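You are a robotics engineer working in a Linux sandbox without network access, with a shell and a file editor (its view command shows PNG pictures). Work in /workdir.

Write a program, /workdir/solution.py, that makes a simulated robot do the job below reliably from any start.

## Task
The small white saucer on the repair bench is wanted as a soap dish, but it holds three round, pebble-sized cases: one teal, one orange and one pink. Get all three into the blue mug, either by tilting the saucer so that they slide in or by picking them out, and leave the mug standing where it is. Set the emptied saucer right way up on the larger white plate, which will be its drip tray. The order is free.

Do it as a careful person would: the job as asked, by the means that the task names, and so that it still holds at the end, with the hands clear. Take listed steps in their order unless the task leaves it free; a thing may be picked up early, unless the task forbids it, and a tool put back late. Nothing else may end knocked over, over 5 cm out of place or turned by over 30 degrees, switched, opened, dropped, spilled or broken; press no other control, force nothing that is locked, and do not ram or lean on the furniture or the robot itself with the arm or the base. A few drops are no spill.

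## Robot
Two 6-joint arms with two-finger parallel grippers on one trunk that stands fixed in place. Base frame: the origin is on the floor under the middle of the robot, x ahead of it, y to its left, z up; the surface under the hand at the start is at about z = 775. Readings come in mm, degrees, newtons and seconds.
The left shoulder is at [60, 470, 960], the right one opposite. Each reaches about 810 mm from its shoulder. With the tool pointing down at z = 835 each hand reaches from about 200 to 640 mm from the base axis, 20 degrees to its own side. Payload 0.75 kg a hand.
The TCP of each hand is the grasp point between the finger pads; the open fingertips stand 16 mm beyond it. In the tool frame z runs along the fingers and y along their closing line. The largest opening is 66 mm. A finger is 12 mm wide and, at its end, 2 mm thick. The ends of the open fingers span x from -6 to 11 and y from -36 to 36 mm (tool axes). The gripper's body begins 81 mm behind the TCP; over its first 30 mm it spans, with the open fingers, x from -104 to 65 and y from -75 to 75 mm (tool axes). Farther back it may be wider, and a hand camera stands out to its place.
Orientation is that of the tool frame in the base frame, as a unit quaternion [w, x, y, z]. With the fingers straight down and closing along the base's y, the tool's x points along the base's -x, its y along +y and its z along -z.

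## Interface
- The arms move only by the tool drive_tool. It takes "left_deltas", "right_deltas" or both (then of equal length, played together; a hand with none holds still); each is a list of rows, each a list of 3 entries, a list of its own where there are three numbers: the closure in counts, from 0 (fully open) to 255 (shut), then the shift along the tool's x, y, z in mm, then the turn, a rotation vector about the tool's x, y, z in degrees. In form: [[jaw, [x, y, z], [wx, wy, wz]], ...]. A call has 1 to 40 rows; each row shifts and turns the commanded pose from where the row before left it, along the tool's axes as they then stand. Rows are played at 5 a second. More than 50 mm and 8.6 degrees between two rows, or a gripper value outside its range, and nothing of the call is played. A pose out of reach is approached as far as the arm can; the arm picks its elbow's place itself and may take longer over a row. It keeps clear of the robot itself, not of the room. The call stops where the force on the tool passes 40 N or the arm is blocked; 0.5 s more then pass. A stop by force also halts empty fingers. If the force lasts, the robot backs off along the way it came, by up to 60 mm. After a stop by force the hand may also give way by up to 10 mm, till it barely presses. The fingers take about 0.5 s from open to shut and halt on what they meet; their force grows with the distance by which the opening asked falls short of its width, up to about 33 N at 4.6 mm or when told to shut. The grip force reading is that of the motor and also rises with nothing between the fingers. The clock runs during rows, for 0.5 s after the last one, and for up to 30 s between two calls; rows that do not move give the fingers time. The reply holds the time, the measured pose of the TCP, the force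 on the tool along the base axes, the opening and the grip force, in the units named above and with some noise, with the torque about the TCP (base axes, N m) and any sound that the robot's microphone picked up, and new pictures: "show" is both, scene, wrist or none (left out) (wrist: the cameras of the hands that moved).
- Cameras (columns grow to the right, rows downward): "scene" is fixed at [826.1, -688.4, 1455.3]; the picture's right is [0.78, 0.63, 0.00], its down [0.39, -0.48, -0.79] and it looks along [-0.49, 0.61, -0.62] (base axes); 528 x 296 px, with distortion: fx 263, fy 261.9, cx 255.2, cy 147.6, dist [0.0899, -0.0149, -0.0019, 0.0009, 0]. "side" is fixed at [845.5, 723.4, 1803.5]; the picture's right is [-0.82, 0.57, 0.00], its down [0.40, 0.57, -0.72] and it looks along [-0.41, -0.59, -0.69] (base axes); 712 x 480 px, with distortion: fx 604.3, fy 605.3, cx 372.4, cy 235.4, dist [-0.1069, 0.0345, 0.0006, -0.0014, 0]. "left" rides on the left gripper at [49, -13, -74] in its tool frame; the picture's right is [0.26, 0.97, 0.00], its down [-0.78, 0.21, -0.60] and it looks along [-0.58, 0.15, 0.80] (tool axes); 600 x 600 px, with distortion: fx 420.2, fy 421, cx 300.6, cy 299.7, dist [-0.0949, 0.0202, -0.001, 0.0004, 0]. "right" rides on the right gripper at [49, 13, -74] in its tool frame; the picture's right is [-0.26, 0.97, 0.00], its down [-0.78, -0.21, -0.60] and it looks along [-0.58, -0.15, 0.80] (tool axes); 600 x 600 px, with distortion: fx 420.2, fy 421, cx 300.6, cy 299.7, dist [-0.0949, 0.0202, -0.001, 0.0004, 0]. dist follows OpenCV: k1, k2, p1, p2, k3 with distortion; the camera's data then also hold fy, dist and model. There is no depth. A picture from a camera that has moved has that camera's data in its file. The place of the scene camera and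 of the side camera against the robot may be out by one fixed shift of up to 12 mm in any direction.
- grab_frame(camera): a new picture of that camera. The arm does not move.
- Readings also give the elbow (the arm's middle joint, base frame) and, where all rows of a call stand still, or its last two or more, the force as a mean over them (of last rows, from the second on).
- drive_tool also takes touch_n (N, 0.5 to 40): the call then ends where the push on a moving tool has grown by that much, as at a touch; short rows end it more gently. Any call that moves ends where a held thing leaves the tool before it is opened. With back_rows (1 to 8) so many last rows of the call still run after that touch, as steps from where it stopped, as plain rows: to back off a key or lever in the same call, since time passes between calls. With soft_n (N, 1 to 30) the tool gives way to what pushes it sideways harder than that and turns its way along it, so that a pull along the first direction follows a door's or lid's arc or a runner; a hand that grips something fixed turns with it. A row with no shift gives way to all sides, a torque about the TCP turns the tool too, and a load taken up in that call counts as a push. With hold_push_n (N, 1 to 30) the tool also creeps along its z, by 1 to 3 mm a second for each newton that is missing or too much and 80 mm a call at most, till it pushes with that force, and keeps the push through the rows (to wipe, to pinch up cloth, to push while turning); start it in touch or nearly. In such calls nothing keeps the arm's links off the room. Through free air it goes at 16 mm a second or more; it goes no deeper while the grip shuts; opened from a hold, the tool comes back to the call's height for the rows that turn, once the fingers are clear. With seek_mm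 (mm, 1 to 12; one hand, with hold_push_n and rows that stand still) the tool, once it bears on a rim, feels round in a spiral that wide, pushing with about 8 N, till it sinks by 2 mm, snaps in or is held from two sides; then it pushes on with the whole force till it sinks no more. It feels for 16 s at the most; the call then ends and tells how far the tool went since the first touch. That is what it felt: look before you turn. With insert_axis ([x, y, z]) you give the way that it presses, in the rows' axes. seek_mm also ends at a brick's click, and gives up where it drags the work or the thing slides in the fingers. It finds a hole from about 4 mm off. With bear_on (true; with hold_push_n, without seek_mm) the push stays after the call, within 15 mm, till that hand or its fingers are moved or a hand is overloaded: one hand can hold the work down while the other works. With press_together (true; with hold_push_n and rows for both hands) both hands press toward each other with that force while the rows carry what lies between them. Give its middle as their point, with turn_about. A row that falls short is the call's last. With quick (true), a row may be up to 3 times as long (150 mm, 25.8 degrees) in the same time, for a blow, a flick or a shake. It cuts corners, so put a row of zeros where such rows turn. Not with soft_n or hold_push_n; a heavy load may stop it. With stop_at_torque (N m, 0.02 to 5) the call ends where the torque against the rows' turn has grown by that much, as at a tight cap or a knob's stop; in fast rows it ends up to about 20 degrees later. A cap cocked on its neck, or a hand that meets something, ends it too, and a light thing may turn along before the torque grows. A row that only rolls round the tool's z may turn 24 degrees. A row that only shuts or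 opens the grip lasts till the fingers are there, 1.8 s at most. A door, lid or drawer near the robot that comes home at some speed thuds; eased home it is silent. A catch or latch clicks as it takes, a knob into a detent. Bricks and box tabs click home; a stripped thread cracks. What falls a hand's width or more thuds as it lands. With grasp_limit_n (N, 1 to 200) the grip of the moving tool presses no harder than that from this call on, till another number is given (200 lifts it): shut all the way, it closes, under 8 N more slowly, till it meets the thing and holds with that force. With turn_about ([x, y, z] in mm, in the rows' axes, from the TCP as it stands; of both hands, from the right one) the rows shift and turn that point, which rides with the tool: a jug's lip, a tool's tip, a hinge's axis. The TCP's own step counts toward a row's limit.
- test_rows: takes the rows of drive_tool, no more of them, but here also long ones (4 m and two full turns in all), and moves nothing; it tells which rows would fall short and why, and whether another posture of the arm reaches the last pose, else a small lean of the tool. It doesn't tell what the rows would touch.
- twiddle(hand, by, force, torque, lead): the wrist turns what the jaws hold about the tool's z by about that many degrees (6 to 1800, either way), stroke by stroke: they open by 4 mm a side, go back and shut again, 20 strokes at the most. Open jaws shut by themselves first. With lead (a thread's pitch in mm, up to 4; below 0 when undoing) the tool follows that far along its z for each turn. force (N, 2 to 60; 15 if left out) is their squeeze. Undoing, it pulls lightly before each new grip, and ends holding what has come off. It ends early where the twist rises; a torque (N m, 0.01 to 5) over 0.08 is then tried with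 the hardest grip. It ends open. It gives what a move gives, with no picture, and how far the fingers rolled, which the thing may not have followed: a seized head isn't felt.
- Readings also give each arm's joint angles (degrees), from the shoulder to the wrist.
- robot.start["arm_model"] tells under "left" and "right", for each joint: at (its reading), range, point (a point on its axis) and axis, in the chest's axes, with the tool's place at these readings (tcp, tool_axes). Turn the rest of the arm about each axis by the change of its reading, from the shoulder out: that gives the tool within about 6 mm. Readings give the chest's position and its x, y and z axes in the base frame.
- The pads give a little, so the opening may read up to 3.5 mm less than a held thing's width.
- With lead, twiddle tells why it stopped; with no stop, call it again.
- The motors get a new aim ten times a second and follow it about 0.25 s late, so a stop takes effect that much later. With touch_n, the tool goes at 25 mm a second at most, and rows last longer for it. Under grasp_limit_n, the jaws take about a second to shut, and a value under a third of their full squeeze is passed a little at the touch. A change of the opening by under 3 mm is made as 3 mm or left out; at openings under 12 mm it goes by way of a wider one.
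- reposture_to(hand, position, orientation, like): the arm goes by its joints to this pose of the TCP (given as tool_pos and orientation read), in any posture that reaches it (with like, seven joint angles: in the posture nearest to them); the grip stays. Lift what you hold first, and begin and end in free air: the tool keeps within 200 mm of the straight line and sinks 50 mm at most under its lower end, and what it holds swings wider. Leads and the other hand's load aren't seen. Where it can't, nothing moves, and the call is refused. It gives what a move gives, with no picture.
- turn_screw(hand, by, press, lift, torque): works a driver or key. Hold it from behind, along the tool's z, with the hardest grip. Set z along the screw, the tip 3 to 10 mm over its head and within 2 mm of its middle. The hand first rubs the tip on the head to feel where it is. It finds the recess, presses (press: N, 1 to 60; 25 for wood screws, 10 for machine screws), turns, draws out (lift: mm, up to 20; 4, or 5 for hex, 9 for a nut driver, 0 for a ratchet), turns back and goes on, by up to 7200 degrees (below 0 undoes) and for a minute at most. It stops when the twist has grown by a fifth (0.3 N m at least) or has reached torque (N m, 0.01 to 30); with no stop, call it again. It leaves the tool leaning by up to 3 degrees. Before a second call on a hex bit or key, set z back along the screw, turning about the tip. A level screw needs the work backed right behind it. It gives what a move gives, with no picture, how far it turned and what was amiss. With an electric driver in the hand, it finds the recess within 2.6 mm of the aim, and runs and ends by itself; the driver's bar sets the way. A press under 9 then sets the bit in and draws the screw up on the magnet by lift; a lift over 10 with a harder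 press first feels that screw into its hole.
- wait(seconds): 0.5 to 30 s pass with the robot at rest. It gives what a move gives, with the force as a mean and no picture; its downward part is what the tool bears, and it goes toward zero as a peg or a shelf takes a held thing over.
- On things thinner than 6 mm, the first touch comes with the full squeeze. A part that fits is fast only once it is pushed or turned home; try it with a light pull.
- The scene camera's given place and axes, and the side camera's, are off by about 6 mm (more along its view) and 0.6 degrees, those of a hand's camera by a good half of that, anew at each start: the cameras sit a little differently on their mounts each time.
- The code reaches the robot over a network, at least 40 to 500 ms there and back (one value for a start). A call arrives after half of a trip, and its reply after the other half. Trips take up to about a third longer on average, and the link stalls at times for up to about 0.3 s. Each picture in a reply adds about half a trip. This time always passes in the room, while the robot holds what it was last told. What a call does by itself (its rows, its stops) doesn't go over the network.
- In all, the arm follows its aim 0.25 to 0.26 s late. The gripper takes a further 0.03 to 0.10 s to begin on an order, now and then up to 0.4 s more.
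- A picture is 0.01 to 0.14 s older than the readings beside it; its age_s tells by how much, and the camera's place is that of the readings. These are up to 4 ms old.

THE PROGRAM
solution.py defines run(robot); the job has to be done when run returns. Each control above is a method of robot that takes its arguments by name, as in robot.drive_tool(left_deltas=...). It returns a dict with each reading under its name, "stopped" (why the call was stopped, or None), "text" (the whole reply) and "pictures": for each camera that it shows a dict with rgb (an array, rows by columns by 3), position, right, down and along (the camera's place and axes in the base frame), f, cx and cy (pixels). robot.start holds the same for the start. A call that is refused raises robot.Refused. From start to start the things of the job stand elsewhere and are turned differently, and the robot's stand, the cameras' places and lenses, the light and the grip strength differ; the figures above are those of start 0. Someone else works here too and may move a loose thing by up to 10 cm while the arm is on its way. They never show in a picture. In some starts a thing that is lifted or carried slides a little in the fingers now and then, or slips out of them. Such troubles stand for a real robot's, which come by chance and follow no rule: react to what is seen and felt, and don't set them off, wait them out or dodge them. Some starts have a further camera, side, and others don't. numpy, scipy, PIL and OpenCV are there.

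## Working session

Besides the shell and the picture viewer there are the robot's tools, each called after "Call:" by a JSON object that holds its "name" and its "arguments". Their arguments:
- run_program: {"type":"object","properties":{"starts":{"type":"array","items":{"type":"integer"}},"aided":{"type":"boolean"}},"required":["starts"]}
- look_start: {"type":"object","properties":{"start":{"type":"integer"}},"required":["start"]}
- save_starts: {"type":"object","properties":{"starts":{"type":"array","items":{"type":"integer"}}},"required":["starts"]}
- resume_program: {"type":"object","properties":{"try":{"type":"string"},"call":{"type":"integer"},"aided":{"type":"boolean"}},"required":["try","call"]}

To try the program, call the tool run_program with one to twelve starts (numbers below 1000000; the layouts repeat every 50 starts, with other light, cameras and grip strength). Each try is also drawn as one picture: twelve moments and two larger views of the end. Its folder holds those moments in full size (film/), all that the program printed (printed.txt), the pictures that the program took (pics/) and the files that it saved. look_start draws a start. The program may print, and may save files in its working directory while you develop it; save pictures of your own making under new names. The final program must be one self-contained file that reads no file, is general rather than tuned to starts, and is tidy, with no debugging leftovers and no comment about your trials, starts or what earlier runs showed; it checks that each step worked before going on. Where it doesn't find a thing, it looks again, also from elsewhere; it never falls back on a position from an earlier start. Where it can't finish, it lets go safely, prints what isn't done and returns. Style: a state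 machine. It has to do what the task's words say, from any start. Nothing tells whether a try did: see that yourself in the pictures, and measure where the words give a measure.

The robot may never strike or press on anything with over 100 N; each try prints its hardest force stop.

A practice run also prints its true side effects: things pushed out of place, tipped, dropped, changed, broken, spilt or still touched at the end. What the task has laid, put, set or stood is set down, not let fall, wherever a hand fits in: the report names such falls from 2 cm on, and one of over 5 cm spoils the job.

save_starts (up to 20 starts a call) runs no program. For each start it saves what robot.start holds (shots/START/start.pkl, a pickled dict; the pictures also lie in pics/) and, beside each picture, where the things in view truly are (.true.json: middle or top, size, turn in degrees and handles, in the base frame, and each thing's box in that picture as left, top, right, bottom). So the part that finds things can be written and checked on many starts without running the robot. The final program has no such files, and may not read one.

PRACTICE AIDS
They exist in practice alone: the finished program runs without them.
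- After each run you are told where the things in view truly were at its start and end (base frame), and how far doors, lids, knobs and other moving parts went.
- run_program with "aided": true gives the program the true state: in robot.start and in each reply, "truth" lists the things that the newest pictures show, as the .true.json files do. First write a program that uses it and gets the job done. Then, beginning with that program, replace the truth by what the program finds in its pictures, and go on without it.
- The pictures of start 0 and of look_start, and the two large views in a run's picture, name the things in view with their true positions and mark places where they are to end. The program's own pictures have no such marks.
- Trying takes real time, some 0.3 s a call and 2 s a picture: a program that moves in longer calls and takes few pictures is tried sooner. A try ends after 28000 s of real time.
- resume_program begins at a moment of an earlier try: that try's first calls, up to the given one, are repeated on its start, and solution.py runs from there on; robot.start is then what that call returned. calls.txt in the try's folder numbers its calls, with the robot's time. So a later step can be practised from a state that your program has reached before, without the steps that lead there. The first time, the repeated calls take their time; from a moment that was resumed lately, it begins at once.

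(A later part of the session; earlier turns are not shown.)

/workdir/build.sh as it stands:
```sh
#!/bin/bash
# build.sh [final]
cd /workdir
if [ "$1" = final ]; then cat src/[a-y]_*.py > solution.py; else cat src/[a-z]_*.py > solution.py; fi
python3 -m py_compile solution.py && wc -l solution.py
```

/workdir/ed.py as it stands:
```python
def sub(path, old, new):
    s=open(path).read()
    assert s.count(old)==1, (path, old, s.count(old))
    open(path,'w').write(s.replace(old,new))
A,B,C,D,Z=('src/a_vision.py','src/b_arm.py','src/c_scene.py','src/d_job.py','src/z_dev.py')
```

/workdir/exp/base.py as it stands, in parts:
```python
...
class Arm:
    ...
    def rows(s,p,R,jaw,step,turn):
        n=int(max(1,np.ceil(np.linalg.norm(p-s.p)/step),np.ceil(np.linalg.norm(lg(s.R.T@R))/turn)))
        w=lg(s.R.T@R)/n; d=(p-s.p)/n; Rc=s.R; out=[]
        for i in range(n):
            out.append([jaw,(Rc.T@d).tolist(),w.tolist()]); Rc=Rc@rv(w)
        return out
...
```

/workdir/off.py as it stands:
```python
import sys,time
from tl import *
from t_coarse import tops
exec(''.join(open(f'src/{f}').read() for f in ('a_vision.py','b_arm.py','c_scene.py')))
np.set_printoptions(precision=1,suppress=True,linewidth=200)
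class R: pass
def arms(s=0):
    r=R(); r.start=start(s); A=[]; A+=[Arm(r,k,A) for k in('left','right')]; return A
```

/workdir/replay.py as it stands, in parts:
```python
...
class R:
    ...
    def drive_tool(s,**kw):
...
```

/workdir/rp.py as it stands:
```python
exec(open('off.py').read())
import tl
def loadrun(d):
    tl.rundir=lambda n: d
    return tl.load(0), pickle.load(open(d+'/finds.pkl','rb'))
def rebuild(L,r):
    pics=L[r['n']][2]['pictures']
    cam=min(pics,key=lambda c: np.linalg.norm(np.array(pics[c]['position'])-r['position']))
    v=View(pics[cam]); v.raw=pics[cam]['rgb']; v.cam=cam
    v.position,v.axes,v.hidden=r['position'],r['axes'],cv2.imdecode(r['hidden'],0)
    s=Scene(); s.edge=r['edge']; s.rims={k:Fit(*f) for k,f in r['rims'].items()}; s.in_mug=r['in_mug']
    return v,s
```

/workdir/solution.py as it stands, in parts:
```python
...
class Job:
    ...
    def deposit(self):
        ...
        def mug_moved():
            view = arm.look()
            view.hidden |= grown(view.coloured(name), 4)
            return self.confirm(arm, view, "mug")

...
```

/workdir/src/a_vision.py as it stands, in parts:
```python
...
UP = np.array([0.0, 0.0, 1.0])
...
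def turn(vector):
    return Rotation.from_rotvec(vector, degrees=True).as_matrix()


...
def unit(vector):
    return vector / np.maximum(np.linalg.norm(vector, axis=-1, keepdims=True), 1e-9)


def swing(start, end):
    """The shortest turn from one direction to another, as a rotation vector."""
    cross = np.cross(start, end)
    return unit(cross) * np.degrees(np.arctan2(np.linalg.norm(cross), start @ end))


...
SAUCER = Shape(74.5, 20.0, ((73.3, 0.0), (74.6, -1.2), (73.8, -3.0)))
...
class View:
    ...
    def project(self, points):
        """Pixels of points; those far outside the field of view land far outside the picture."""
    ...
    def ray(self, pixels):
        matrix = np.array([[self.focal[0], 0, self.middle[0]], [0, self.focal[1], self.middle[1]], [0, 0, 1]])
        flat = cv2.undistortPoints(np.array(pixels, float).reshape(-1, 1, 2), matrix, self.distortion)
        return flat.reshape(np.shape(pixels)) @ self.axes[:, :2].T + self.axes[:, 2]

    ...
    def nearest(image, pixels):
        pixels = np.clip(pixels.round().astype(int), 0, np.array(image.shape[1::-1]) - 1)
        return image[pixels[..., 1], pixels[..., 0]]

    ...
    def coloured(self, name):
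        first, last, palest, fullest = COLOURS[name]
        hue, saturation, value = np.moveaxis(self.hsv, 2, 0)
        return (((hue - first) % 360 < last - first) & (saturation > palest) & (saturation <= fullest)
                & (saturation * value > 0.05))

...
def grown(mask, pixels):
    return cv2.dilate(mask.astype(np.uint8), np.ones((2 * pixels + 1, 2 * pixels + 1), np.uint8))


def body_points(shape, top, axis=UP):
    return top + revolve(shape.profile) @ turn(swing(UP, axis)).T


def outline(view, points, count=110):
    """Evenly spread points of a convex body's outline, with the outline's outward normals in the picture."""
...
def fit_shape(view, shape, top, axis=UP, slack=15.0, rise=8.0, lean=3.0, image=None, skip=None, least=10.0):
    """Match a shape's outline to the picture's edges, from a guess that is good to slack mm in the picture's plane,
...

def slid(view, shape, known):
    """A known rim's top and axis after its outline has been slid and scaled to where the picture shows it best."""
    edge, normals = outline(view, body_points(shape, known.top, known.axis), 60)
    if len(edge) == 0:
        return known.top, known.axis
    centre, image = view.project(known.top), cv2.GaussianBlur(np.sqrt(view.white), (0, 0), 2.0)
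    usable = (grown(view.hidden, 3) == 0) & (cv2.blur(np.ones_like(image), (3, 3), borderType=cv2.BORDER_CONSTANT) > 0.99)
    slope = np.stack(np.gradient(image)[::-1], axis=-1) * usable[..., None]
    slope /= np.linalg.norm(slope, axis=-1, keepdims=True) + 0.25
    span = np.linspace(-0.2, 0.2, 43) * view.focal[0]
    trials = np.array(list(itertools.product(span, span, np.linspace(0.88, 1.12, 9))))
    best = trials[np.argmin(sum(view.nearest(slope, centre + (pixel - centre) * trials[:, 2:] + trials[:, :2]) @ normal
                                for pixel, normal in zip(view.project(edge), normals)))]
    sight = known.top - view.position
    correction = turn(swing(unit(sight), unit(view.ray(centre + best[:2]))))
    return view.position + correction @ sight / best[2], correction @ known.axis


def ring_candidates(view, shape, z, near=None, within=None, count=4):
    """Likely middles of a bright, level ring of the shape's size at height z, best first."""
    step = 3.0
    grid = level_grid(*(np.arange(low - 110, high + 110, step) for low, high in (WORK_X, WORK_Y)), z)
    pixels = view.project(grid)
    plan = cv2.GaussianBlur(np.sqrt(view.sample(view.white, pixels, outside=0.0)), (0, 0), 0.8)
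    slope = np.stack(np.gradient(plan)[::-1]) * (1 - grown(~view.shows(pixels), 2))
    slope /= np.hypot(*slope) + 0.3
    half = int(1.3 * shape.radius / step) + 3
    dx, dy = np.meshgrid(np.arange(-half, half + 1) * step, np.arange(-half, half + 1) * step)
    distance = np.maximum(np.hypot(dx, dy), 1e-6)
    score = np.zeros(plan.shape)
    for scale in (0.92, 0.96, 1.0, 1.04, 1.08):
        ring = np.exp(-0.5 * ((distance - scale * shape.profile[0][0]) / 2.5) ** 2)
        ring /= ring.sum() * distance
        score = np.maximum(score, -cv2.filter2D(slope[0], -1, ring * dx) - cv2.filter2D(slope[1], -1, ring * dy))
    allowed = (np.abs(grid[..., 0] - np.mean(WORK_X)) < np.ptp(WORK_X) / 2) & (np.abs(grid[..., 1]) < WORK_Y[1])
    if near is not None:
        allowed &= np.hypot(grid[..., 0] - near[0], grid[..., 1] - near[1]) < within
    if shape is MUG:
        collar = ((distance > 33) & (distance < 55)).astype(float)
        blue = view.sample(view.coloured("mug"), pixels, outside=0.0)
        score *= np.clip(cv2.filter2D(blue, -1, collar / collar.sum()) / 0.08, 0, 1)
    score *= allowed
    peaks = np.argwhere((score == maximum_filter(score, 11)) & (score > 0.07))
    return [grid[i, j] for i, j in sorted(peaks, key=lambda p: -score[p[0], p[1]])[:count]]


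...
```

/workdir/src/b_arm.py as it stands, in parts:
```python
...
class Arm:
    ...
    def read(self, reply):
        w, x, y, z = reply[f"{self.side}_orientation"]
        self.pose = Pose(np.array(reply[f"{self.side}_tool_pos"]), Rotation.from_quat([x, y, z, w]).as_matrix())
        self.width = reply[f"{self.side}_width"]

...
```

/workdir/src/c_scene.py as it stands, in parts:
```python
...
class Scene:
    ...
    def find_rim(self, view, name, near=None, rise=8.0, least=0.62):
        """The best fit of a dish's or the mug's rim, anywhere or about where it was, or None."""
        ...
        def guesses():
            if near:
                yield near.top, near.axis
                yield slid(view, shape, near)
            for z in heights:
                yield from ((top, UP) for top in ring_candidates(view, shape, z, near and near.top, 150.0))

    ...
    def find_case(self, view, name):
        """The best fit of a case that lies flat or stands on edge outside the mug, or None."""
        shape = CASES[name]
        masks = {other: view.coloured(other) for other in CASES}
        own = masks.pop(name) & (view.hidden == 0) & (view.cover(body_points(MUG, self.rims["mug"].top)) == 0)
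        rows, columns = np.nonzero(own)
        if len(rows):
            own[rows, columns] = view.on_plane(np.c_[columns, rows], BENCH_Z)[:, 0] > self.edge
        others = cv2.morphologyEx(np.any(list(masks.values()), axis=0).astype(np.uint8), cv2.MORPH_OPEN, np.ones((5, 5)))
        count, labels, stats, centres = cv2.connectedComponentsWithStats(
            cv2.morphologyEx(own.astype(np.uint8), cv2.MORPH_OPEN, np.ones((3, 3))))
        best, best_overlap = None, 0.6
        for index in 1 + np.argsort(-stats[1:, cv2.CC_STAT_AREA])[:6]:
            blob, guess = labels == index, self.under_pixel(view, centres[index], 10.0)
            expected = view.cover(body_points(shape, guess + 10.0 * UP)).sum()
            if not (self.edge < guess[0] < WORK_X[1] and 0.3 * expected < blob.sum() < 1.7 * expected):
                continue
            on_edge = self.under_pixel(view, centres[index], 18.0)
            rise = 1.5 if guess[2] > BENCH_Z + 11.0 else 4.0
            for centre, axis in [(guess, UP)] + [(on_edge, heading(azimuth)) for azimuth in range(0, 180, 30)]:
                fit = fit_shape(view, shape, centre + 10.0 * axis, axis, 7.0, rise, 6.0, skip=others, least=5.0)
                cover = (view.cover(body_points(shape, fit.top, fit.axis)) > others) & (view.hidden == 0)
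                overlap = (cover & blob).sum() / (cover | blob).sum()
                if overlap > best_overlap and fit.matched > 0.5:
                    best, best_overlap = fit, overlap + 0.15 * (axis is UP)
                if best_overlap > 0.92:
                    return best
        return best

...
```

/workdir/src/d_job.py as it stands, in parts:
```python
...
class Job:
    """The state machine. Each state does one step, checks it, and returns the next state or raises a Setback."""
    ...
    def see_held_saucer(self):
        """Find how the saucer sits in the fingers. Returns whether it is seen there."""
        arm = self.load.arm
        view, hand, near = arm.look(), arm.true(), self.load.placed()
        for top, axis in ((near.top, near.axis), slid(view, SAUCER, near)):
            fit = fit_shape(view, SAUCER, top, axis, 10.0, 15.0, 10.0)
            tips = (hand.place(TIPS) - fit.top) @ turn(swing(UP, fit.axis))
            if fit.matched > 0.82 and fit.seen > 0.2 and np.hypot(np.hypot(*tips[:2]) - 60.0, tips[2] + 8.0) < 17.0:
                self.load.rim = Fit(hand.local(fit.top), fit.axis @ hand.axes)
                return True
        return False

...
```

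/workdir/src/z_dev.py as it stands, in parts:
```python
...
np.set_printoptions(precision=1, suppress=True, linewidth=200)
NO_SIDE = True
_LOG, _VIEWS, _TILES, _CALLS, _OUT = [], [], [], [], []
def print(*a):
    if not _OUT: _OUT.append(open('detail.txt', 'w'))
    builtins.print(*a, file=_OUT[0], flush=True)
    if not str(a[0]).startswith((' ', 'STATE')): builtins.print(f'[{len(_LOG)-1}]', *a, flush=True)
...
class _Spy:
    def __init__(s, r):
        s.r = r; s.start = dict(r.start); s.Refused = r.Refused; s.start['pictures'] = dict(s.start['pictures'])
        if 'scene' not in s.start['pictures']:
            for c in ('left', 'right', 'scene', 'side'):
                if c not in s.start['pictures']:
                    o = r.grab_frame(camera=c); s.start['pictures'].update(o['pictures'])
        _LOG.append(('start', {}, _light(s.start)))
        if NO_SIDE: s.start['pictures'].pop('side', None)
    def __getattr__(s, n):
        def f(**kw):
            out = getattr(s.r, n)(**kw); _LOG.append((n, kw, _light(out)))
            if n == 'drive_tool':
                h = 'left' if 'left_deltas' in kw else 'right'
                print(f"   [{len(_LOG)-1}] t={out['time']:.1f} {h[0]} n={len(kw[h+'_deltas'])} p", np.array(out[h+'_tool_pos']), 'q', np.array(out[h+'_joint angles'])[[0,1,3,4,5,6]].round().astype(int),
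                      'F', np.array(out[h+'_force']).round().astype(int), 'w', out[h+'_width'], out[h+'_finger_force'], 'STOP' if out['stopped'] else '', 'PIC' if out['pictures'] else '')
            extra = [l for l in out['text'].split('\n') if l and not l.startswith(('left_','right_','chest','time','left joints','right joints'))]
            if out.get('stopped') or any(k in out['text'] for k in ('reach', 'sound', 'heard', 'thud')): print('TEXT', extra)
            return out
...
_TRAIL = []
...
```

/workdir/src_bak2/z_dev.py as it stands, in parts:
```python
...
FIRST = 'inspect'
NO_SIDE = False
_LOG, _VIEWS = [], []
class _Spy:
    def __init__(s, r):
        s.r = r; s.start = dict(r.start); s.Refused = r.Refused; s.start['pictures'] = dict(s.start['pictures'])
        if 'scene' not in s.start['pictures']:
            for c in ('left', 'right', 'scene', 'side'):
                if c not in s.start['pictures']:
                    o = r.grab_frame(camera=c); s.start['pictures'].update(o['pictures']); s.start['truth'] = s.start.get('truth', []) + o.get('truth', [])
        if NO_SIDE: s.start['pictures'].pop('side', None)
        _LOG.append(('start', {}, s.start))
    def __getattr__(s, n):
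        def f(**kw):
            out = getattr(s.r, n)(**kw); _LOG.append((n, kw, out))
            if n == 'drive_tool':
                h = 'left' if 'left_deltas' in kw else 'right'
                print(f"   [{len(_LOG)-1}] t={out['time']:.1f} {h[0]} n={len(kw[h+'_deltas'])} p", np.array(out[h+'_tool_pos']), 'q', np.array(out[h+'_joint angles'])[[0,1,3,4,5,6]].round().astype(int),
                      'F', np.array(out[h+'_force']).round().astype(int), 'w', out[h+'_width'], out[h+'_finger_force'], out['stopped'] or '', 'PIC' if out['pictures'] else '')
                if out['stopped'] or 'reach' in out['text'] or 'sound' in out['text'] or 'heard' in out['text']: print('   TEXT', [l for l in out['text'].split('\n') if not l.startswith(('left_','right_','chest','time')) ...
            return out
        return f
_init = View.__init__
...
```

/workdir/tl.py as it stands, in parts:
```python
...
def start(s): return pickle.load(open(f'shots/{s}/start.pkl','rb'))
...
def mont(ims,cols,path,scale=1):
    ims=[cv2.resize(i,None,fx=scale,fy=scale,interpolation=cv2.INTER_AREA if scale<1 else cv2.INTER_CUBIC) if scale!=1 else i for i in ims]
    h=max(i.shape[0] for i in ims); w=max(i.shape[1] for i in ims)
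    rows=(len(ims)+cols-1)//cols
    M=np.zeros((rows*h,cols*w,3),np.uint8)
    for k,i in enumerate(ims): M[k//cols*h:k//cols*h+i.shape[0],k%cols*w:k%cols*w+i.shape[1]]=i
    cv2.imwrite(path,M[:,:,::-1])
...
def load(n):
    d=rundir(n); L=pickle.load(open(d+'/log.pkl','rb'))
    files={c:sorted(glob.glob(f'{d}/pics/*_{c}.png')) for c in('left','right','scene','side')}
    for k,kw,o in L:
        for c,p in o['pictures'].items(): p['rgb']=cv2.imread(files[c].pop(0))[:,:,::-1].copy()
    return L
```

View /workdir/v/a.png

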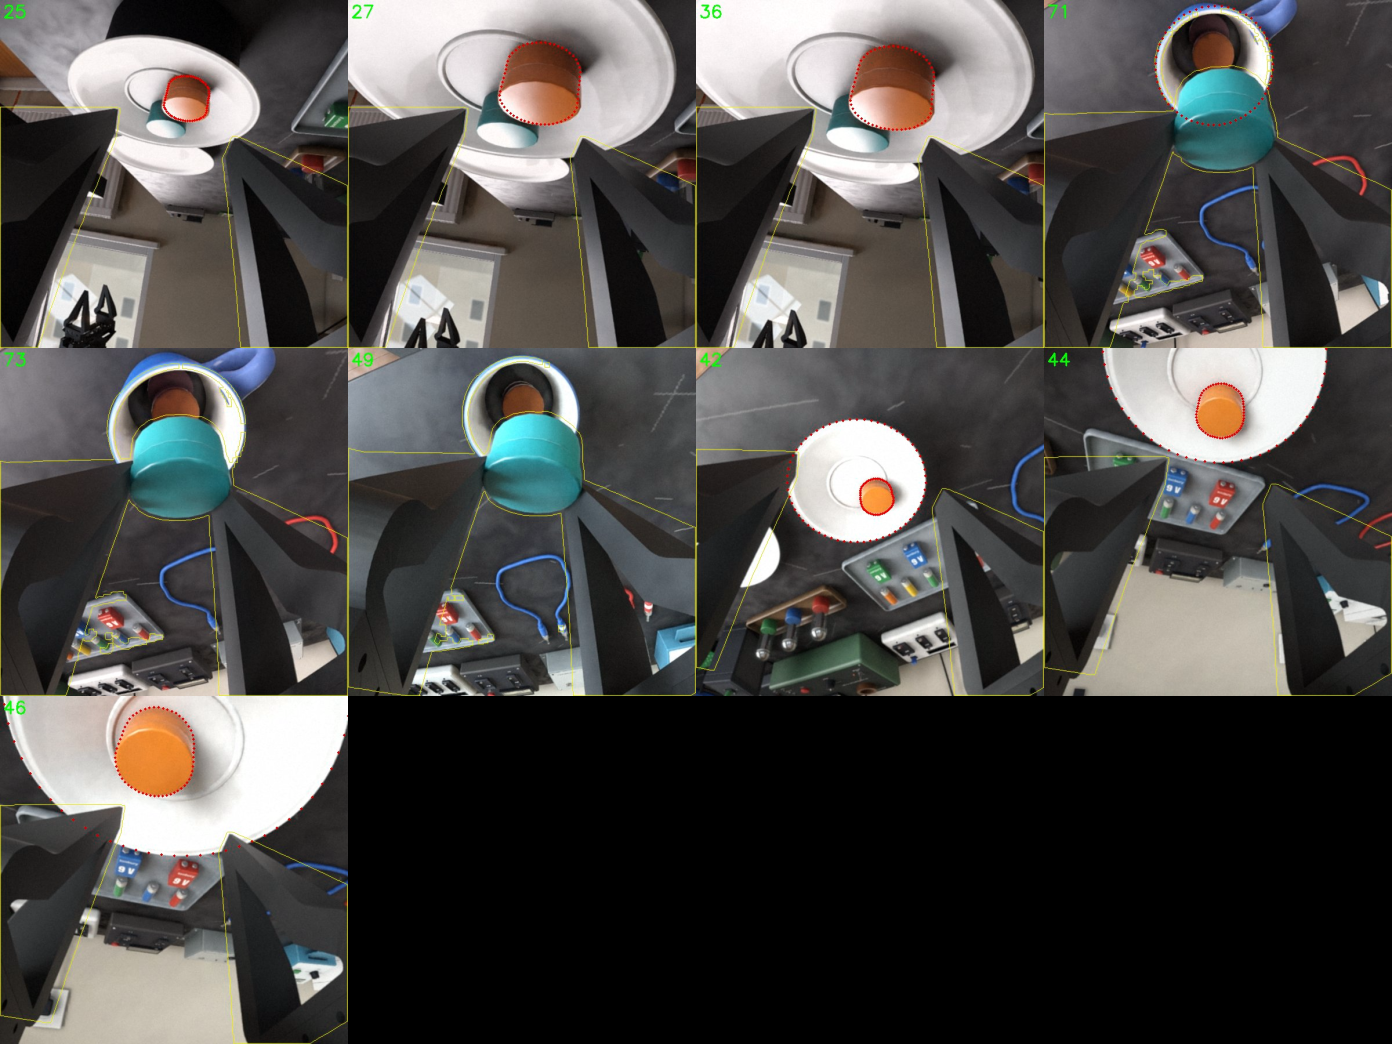

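```bash
cd /workdir && cat > t1.py <<'EOF'
exec(open('rp.py').read())
L,F=loadrun('runs/017_start175'); ims=[]
for r in F:
    if r['n'] in (25,27) and r['name']=='saucer':
        v,s=rebuild(L,r); near=s.rims['saucer']
        im=v.raw.copy()
        for (top,axis),col in (((near.top,near.axis),(255,0,0)),(slid(v,SAUCER,near),(0,255,0))):
            f=fit_shape(v,SAUCER,top,axis,10.0,8.0)
            print(r['n'],near.top,top,f.top,swing(UP,f.axis),f.matched,f.seen)
            for q in v.project(outline(v,body_points(SAUCER,f.top,f.axis),110)[0]): cv2.circle(im,tuple(q.round().astype(int)),1,col,-1)
        for q in v.project(outline(v,body_points(SAUCER,near.top,near.axis),110)[0]): cv2.circle(im,tuple(q.round().astype(int)),1,(0,0,255),-1)
        ims.append(im[:400])
mont(ims,2,'v/a.png',1.15)
EOF
python3 t1.py; sed -n 50,64p runs/017_start175/detail.txt | cut -c1-160;  sed -n 106,135p runs/017_start175/detail.txt | cut -c1-160
```

```text
25 [478.4  -9.7 846.9] [478.4  -9.7 846.9] [484.4 -23.7 855.6] [ 0.3  2.6 -0. ] 0.52 0.9090909090909091
25 [478.4  -9.7 846.9] [493.9 -17.  878.5] [491.5 -13.1 878.8] [-12.   -1.6   0. ] 0.6404494382022472 0.8090909090909091
27 [478.4  -9.7 846.9] [478.4  -9.7 846.9] [482.7  -7.2 862.7] [ 2.4 -2.3  0. ] 0.4186046511627907 0.39090909090909093
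27 [478.4  -9.7 846.9] [496.  -35.2 846.9] [494.3 -30.5 847.4] [-5.9 -3.7  0. ] 0.5254237288135594 0.5363636363636364
      in mug? pink True
STATE inspect in mug ['pink']
   [22] t=43.8 l n=10 p [364.9  73.7 946.9] q [53 23 80 -1 67  4] F [-7 11 -1] w 66.0 0.1  
   [23] t=44.8 l n=2 p [364.9  73.5 947. ] q [53 23 80 -1 67  4] F [-7 11  0] w 66.0 0.1  PIC
      saucer [479.1 -13.4 850.8] tilt [-2.2 -0.5] m 1.00 s 1.00 0.0s
      -> [478.4  -9.7 846.9] skew [ 6.5 -1.1] mount [ 47.9 -12.2 -73.2]
      teal [479.9 -31.2 851.6] tilt [-1.2 -1.7] m 0.93 s 1.00 0.1s
      orange [498.4   3.2 851.5] tilt [-0.3 -0.9] m 1.00 s 1.00 0.1s
      PLAN orange left 0.45 room 0.69 posture [-34.7 582.6 851.5 -42.8 -13.8  72.1] 0.6s
STATE pick in mug ['pink']
   [24] t=49.2 l n=13 p [516.4  73.6 931.4] q [ 28  49  49  45  77 -88] F [-24  13  -2] w 48.0 0.1  
   [25] t=50.1 l n=2 p [516.6  73.6 931.5] q [ 28  49  49  45  77 -88] F [-22  10  -1] w 48.0 0.1  PIC
      plate NOT FOUND 0.4s
      saucer NOT FOUND 0.7s
      orange [504.9 -25.4 856.4] tilt [-9.  -1.3] m 0.67 s 0.96 0.4s
   [40] t=82.7 l n=13 p [333.6  76.7 954. ] q [56 20 84 -1 68  5] F [ 12 -14   1] w 66.0 0.0  
   [41] t=83.7 l n=2 p [333.6  76.8 954.1] q [56 20 84 -1 68  5] F [  9 -13   1] w 66.0 0.1  PIC
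      saucer [470.3 -11.6 840.8] tilt [-1.9  3.8] m 0.99 s 0.95 0.0s
      -> [477.5  -8.1 847.2] skew [ 6.5 -0.9] mount [ 47.9 -12.2 -73.2]
      teal [478.9 -29.7 852.1] tilt [ 0.4 -0.9] m 0.98 s 0.94 0.1s
      orange [496.4   4.6 851.9] tilt [ 0.4 -0.6] m 1.00 s 1.00 0.1s
      PLAN orange left 0.45 room 0.68 posture [ -35.9  584.3  851.9  -37.8  -13.  -109. ] 0.3s
STATE pick in mug ['pink']
   [42] t=89.2 l n=20 p [514.3  73.4 934.4] q [29 48 47 40 78 96] F [-27  13  -3] w 48.0 0.1  
   [43] t=90.2 l n=2 p [514.7  73.3 934.4] q [29 49 46 40 78 96] F [-25  13  -2] w 48.0 0.1  PIC
      saucer [485.3 -18.6 864.5] tilt [-3.7  1.7] m 1.00 s 0.62 0.0s
      -> [487.6 -14.3 858.4] skew [ 7.6 -0.4] mount [ 47.9 -12.2 -73.2]
      orange [505.8  -1.9 862.4] tilt [-3.7  0.1] m 0.90 s 0.96 0.1s
   [44] t=92.2 l n=6 p [507.8  30.9 895. ] q [33 56 40 40 75 98] F [-24  17   0] w 48.0 0.0  
   [45] t=93.2 l n=2 p [508.   30.8 895.1] q [33 56 40 40 75 98] F [-22  16   0] w 48.0 0.0  PIC
      saucer [486.9 -14.2 859.1] tilt [-1.   0.4] m 1.00 s 0.49 0.0s
      -> [487.1 -13.7 858.4] skew [ 8.1 -0.2] mount [ 47.9 -12.2 -73.2]
      orange [504.9  -1.6 861.8] tilt [-2.1  0.2] m 0.99 s 0.99 0.1s
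   [46] t=95.6 l n=8 p [507.5   1.2 863.9] q [ 36  64  30  39  75 102] F [-28  19   0] w 48.0 0.1  
      left over [-1.5  2.6  0.5]
   [47] t=97.4 l n=5 p [507.5   0.9 864.1] q [ 36  64  30  39  75 102] F [-25  19   1] w 33.9 31.6  
   [48] t=99.2 l n=6 p [492.1  12.2 884.6] q [ 35  57  40  40  75 102] F [ 16 -11  -5] w 33.9 32.3  
STATE deposit in mug ['pink']
   [49] t=103.6 l n=19 p [383.4 248.9 962.9] q [34  9 97  0 74  0] F [14 -9  1] w 33.9 31.6  
   [50] t=104.5 l n=2 p [383.2 249.1 962.9] q [34  9 97  0 74  0] F [ 12 -10   1] w 33.9 32.2  PIC
      mug [378.  264.9 878.5] tilt [0.6 2.1] m 0.89 s 0.79 0.0s
      -> [380.7 264.2 878.3] skew [ 5.1 -1.9] mount [ 47.9 -12.2 -73.2]
   [51] t=106.1 l n=4 p [383.1 259.7 931.1] q [ 33   9 104   1  67  -1] F [ 3 -2  6] w 33.9 32.2  
   [52] t=107.1 l n=2 p [383.1 259.9 930.8] q [ 33   9 104   1  66  -1] F [ 4 -2  5] w 33.9 32.4  PIC
      mug [380.9 265.8 879.9] tilt [-1.5  2.1] m 0.97 s 0.65 0.0s
```

View /workdir/v/a.png

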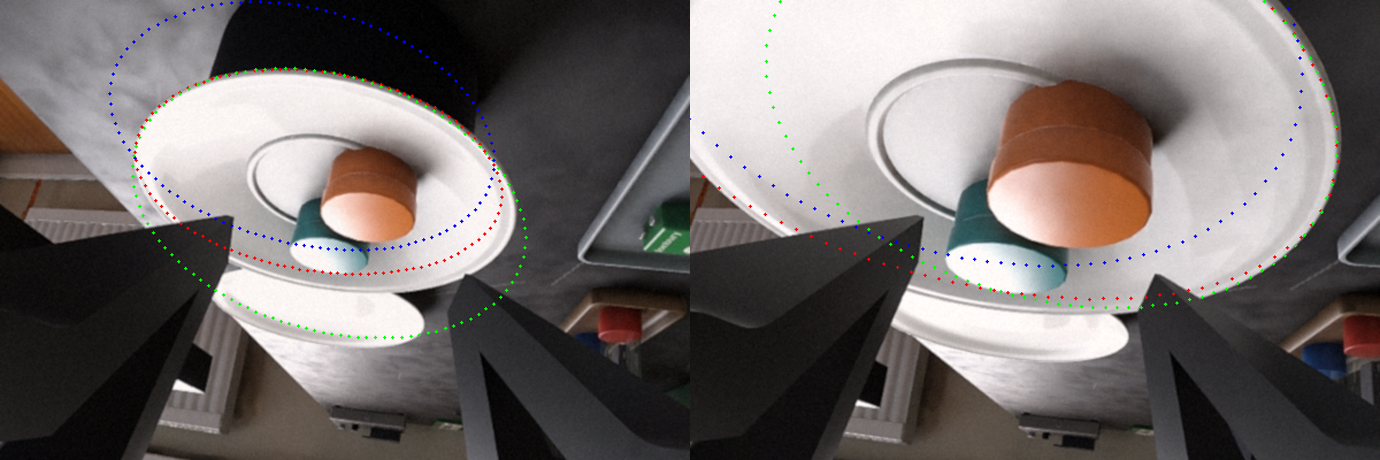

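```bash
cd /workdir && python3 - <<'EOF'
from ed import *
s=open(A).read()
a=s.index('def slid('); b=s.index('def ring_candidates')
s=s[:a]+'''def guesses_near(view, shape, known, count=3):
    """A known rim's top and axis, then those of its outline slid and scaled to where the picture shows it best."""
    yield known.top, known.axis
    edge, normals = outline(view, body_points(shape, known.top, known.axis), 60)
    if len(edge) == 0:
        return
    slope = np.stack(np.gradient(cv2.GaussianBlur(np.sqrt(view.white), (0, 0), 2.0))[::-1], axis=-1)
    slope[grown(view.hidden, 3) > 0] = slope[[0, -1]] = slope[:, [0, -1]] = 0.0
    slope /= np.linalg.norm(slope, axis=-1, keepdims=True) + 0.25
    centre, sight = view.project(known.top), known.top - view.position
    span = np.linspace(-0.2, 0.2, 43) * view.focal[0]
    trials = np.array(list(itertools.product(span, span, np.linspace(0.88, 1.12, 9))))
    costs = sum(view.nearest(slope, centre + (pixel - centre) * trials[:, 2:] + trials[:, :2]) @ normal
                for pixel, normal in zip(view.project(edge), normals))
    for _ in range(count):
        best = trials[np.argmin(costs)]
        costs[np.linalg.norm(trials[:, :2] - best[:2], axis=1) < 14] = np.inf
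        correction = turn(swing(unit(sight), unit(view.ray(centre + best[:2]))))
        yield view.position + correction @ sight / best[2], correction @ known.axis


'''+s[b:]
open(A,'w').write(s)
sub(A,'''def body_points(''','''def solid(mask, pixels):
    """A mask without its specks and thin lines."""
    return cv2.morphologyEx(mask.astype(np.uint8), cv2.MORPH_OPEN, np.ones((pixels, pixels), np.uint8))


def body_points(''')
sub(C,'''                yield near.top, near.axis
                yield slid(view, shape, near)
''','''                yield from guesses_near(view, shape, near)
''')
sub(C,'''        others = cv2.morphologyEx(np.any(list(masks.values()), axis=0).astype(np.uint8), cv2.MORPH_OPEN, np.ones((5, 5)))
        count, labels, stats, centres = cv2.connectedComponentsWithStats(
            cv2.morphologyEx(own.astype(np.uint8), cv2.MORPH_OPEN, np.ones((3, 3))))
''','''        others = solid(np.any(list(masks.values()), axis=0), 5)
        _, labels, stats, centres = cv2.connectedComponentsWithStats(solid(own, 3))
''')
sub(D,"for top, axis in ((near.top, near.axis), slid(view, SAUCER, near)):","for top, axis in guesses_near(view, SAUCER, near):")
sub(D,"grown(view.coloured(name), 4)","grown(solid(view.coloured(name), 9), 5)")
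EOF
cat > t_rim.py <<'EOF'
exec(open('rp.py').read())
n=0
for d in sorted(glob.glob(sys.argv[1])):
    L,F=loadrun(d); prev={}
    for r in F:
        if r['kind']=='rim' and r['name'] in r['rims'] and r['result'] is None:
            v,s=rebuild(L,r)
            if v.cam in('scene','side'): continue
            f=s.find_rim(v,r['name'],s.rims[r['name']])
            print(d[-3:],r['n'],r['name'],v.cam,'known',s.rims[r['name']].top,'now',f and (f.top,swing(UP,f.axis)[:2],round(f.matched,2),round(f.seen,2)))
EOF
time python3 t_rim.py 'runs/01[67]_*'
```

```text
100 64 plate left known [ 456.5 -324.8  790.7] now (array([ 484.1, -383.2,  788.5]), array([-0. ,  1.1]), 0.75, 0.25)
102 28 plate left known [ 422.6 -249.2  795.3] now (array([ 433.1, -325.8,  776.6]), array([0.6, 2.4]), 0.69, 0.65)
102 30 plate left known [ 422.6 -249.2  795.3] now None
104 25 plate left known [ 438.  -181.9  795.7] now None
104 25 saucer left known [480.1  31.7 843.7] now (array([480.8,  28.2, 846.8]), array([2.8, 0.7]), 0.77, 0.59)
104 27 plate left known [ 438.  -181.9  795.7] now (array([ 446.2, -161.7,  804.5]), array([-0.5, -1.2]), 0.7, 0.67)
106 25 plate left known [ 493.8 -205.9  795.6] now (array([ 499.5, -203.3,  805.6]), array([-1.3, -4. ]), 0.71, 0.83)
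106 25 saucer left known [478.   21.9 845.1] now (array([481.6,  28.8, 843.8]), array([-0. , -2.9]), 0.79, 0.53)
106 27 plate left known [ 493.8 -205.9  795.6] now None
106 27 saucer left known [478.   21.9 845.1] now (array([476.1,  28.7, 847.5]), array([ 5.3, -2. ]), 0.81, 0.29)
106 35 plate left known [ 492.9 -174.2  795.2] now (array([ 499.6, -202.8,  804.5]), array([-1.1, -3.9]), 0.75, 0.83)
106 35 saucer left known [476.3  23.3 845.3] now (array([481.4,  29.9, 844. ]), array([ 0.1, -2.8]), 0.79, 0.53)
106 37 plate left known [ 492.9 -174.2  795.2] now None
106 37 saucer left known [476.3  23.3 845.3] now (array([479.3,  27.7, 842.9]), array([ 2.1, -2.4]), 0.76, 0.35)
109 26 plate left known [ 488.  -218.8  795.2] now (array([ 476.4, -217.3,  801.9]), array([-1.2, -3.6]), 0.74, 0.79)
109 28 plate left known [ 488.  -218.8  795.2] now (array([ 464.6, -225.3,  791.4]), array([ 0.6, -0.7]), 0.66, 0.72)
109 28 saucer left known [475.2  35.1 842.8] now (array([478. ,  35.1, 842.6]), array([ 1.3, -0.3]), 0.75, 0.29)
109 36 plate left known [ 488.  -218.9  795.2] now (array([ 475.9, -217.8,  801.8]), array([-1.2, -3.6]), 0.74, 0.78)
109 38 plate left known [ 488.  -218.9  795.2] now None
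109 38 saucer left known [474.8  35.1 842.8] now (array([477.6,  32.7, 842.4]), array([ 2.1, -0.3]), 0.78, 0.29)
109 46 plate left known [ 488.  -218.9  795.2] now (array([ 473. , -217.3,  800.8]), array([-1.2, -3. ]), 0.75, 0.93)
109 48 plate left known [ 488.  -218.9  795.2] now (array([ 472.1, -229.7,  792.9]), array([0.3, 2.3]), 0.65, 0.91)
119 26 plate left known [ 450.5 -292.   792.8] now None
123 26 plate left known [ 508.6 -247.8  795.6] now None
123 28 plate left known [ 508.6 -247.8  795.6] now None
123 48 plate left known [ 485.3 -245.4  797.4] now None
123 48 saucer left known [521.5 -23.  838.9] now (array([520.8, -20.6, 836.9]), array([-1.5, -1.6]), 0.76, 0.3)
157 28 plate left known [ 441.8 -279.5  795.1] now (array([ 436.7, -278. ,  787.6]), array([ 0.6, -1.5]), 0.78, 1.0)
157 30 plate left known [ 441.8 -279.5  795.1] now (array([ 580.5, -287.6,  790. ]), array([6.6, 3.7]), 0.67, 0.82)
157 50 plate left known [ 436.5 -280.4  794.6] now (array([ 435.5, -267.9,  797.2]), array([ 1.1, -0.6]), 0.82, 0.45)
162 24 plate left known [ 495.4 -253.8  795.4] now None
162 26 plate left known [ 495.4 -253.8  795.4] now None
166 27 plate left known [ 444.5 -275.6  792. ] now None
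167 25 plate left known [ 380.8 -280.9  795.4] now None
167 27 plate left known [ 380.8 -280.9  795.4] now (array([ 409.2, -350.7,  796.7]), array([2.3, 2.5]), 0.74, 0.31)
168 24 plate left known [ 428.2 -177.8  795.2] now (array([ 420.1, -183.4,  795.8]), array([ 0.8, -1.2]), 0.69, 0.86)
168 24 saucer left known [478.4  21.4 843.8] now (array([480. ,  26.5, 836.6]), array([ 0.8, -1.2]), 0.79, 0.53)
168 26 plate left known [ 428.2 -177.8  795.2] now None
168 26 saucer left known [478.4  21.4 843.8] now (array([477.3,  27.7, 836.8]), array([ 1.7, -3.4]), 0.79, 0.43)
170 27 saucer left known [474.7  28.  849.7] now (array([477.6,  37.8, 846.4]), array([-4.9,  3.5]), 0.79, 0.38)
175 25 plate left known [ 416.7 -273.1  795.1] now (array([ 442.6, -355.4,  803.6]), array([1.7, 0.9]), 0.63, 1.0)
175 25 saucer left known [478.4  -9.7 846.9] now (array([488.7, -17.9, 864.7]), array([-1.5, -0. ]), 0.95, 0.88)
175 27 plate left known [ 416.7 -273.1  795.1] now (array([ 409.2, -398.7,  796.5]), array([ 1.7, -2.1]), 0.64, 0.98)
175 27 saucer left known [478.4  -9.7 846.9] now None
175 34 plate left known [ 416.7 -273.1  795.1] now None
175 34 saucer left known [477.7  -8.  847.2] now (array([488.9, -17.9, 865.1]), array([-1.6,  0.2]), 0.92, 0.86)
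175 36 plate left known [ 416.7 -273.1  795.1] now (array([ 401.2, -410.2,  796.5]), array([ 1.9, -2.6]), 0.69, 0.98)
175 36 saucer left known [477.7  -8.  847.2] now None
175 73 mug left known [379.9 264.3 886.4] now (array([379.5, 266.5, 878.5]), array([1.6, 4.7]), 0.7, 0.36)
176 24 plate left known [ 409.4 -251.1  795.3] now (array([ 435.5, -326.2,  779.1]), array([-1.2,  2.5]), 0.63, 0.71)
176 26 plate left known [ 409.4 -251.1  795.3] now (array([ 422.5, -351.8,  788.6]), array([4.5, 1.8]), 0.7, 0.69)
176 49 mug left known [372.2 273.5 881.4] now None
179 8 mug left known [359.8 175.3 870.2] now (array([362.1, 173.2, 865.6]), array([-2.6, -3.3]), 0.68, 0.35)
179 25 plate left known [ 466.8 -225.3  795.1] now (array([ 459.4, -248.4,  792.9]), array([ 1.1, -1. ]), 0.73, 0.8)
179 27 plate left known [ 466.8 -225.3  795.1] now (array([ 464.7, -222.5,  805.9]), array([-0.3, -1.3]), 0.72, 0.75)
real	0m57.342s
user	0m54.118s
sys	0m0.764s
```

```bash
cd /workdir && sed -i 's/^NO_SIDE = True/NO_SIDE = False/' src/z_dev.py && python3 - <<'EOF'
from ed import *
sub(Z,"NO_SIDE = False\n","""NO_SIDE = False
import os
FAULTS = {}   # start -> (state, nth load name, fraction)
_JOB = []
_ji = Job.__init__
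def _ji2(self, robot): _JOB.append(self); _ji(self, robot)
Job.__init__ = _ji2
def _fault(r, kw):
    job = _JOB[0] if _JOB else None
    f = FAULTS.get(_START[0])
    if not f or not job or not getattr(job, 'load', None): return None
    h = 'left' if 'left_deltas' in kw else 'right'; rows = kw[h + '_deltas']
    if job.load.name != f[1] or _TRAIL[-1] != f[0] or h != job.load.arm.side or sum(np.linalg.norm(x[1]) for x in rows) < 40: return None
    del FAULTS[_START[0]]
    k = max(1, int(len(rows) * f[2])); z = [0, 0, 0]
    out = r.drive_tool(**{h + '_deltas': rows[:k] + [[0, z, z]] * 5})
    out = r.drive_tool(**{h + '_deltas': [[255, z, z]] * 5})
    print('INJECTED', f, out[h + '_tool_pos'], out[h + '_width'])
    return dict(out, stopped='injected slip')
_START = [None]
""")
sub(Z,"out = getattr(s.r, n)(**kw); _LOG","out = (n == 'drive_tool' and _fault(s.r, kw)) or getattr(s.r, n)(**kw); _LOG")
sub(Z,"        if NO_SIDE:","        _START[0] = next((k for k in FAULTS if np.allclose(_KEYS[k], r.start['left_tool_pos'], atol=3)), None) if False else _which(r.start)\n        if NO_SIDE:")
EOF
grep -n "start" runs/017_start175/calls.txt | head -3; python3 - <<'EOF'
import pickle
L=pickle.load(open('/workdir/runs/017_start175/log.pkl','rb')); print(L[0][2].keys())
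for s in (157,162,164,175): print(pickle.load(open(f'/workdir/runs/017_start{s}/log.pkl','rb'))[0][2]['left_tool_pos'])
for s in (7,12,14,25): print(pickle.load(open(f'/workdir/shots/{s}/start.pkl','rb'))['left_tool_pos'])
EOF
```

```text
dict_keys(['stopped', 'text', 'time', 'left_tool_pos', 'left_orientation', 'left_force', 'left_moment', 'left_width', 'left_finger_force', 'left_joint angles', 'left_elbow', 'right_tool_pos', 'right_orientation', 'right_force', 'right_moment', 'right_width', 'right_finger_force', 'right_joint angles', 'right_elbow', 'chest position', 'chest axes', 'pictures', 'arm_model'])
[274.2, 95.4, 1055.6]
[275.1, 92.7, 1055.2]
[307.9, 176.0, 1076.6]
[332.3, 123.8, 1055.3]
[260.4, 129.4, 1097.3]
[279.1, 81.0, 1055.2]
[311.3, 170.0, 1116.1]
[266.0, 117.2, 1098.3]
```

```bash
cd /workdir && python3 - <<'EOF'
from ed import *
s=open(Z).read()
a=s.index("        _START[0] = next("); b=s.index("        if NO_SIDE:")
s=s[:a]+"        _START[0] = _which()\n"+s[b:]
s=s.replace("FAULTS = {}   # start -> (state, nth load name, fraction)\n","""FAULTS = dict(enumerate([('tak', 'saucer', 0.4), ('set', 'saucer', 0.3), ('set', 'saucer', 0.6), ('set', 'saucer', 0.9), ('pic', 'pink', 0.7), ('pic', 'teal', 0.9),
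          ('dep', 'pink', 0.3), ('dep', 'teal', 0.45), ('dep', 'orange', 0.6), ('dep', 'pink', 0.75), ('dep', 'orange', 0.85), ('tak', 'saucer', 0.8)]))
def _which():
    for k in FAULTS:
        try: os.close(os.open(f'/workdir/locks/{k}', os.O_CREAT | os.O_EXCL)); return k
        except FileExistsError: pass
        except OSError: return int(time.time() * 1e6) % len(FAULTS)
""")
open(Z,'w').write(s)
EOF
rm -rf locks; mkdir -m 777 locks; ./build.sh; python3 -c "import solution"
```

```text
1420 solution.py
```

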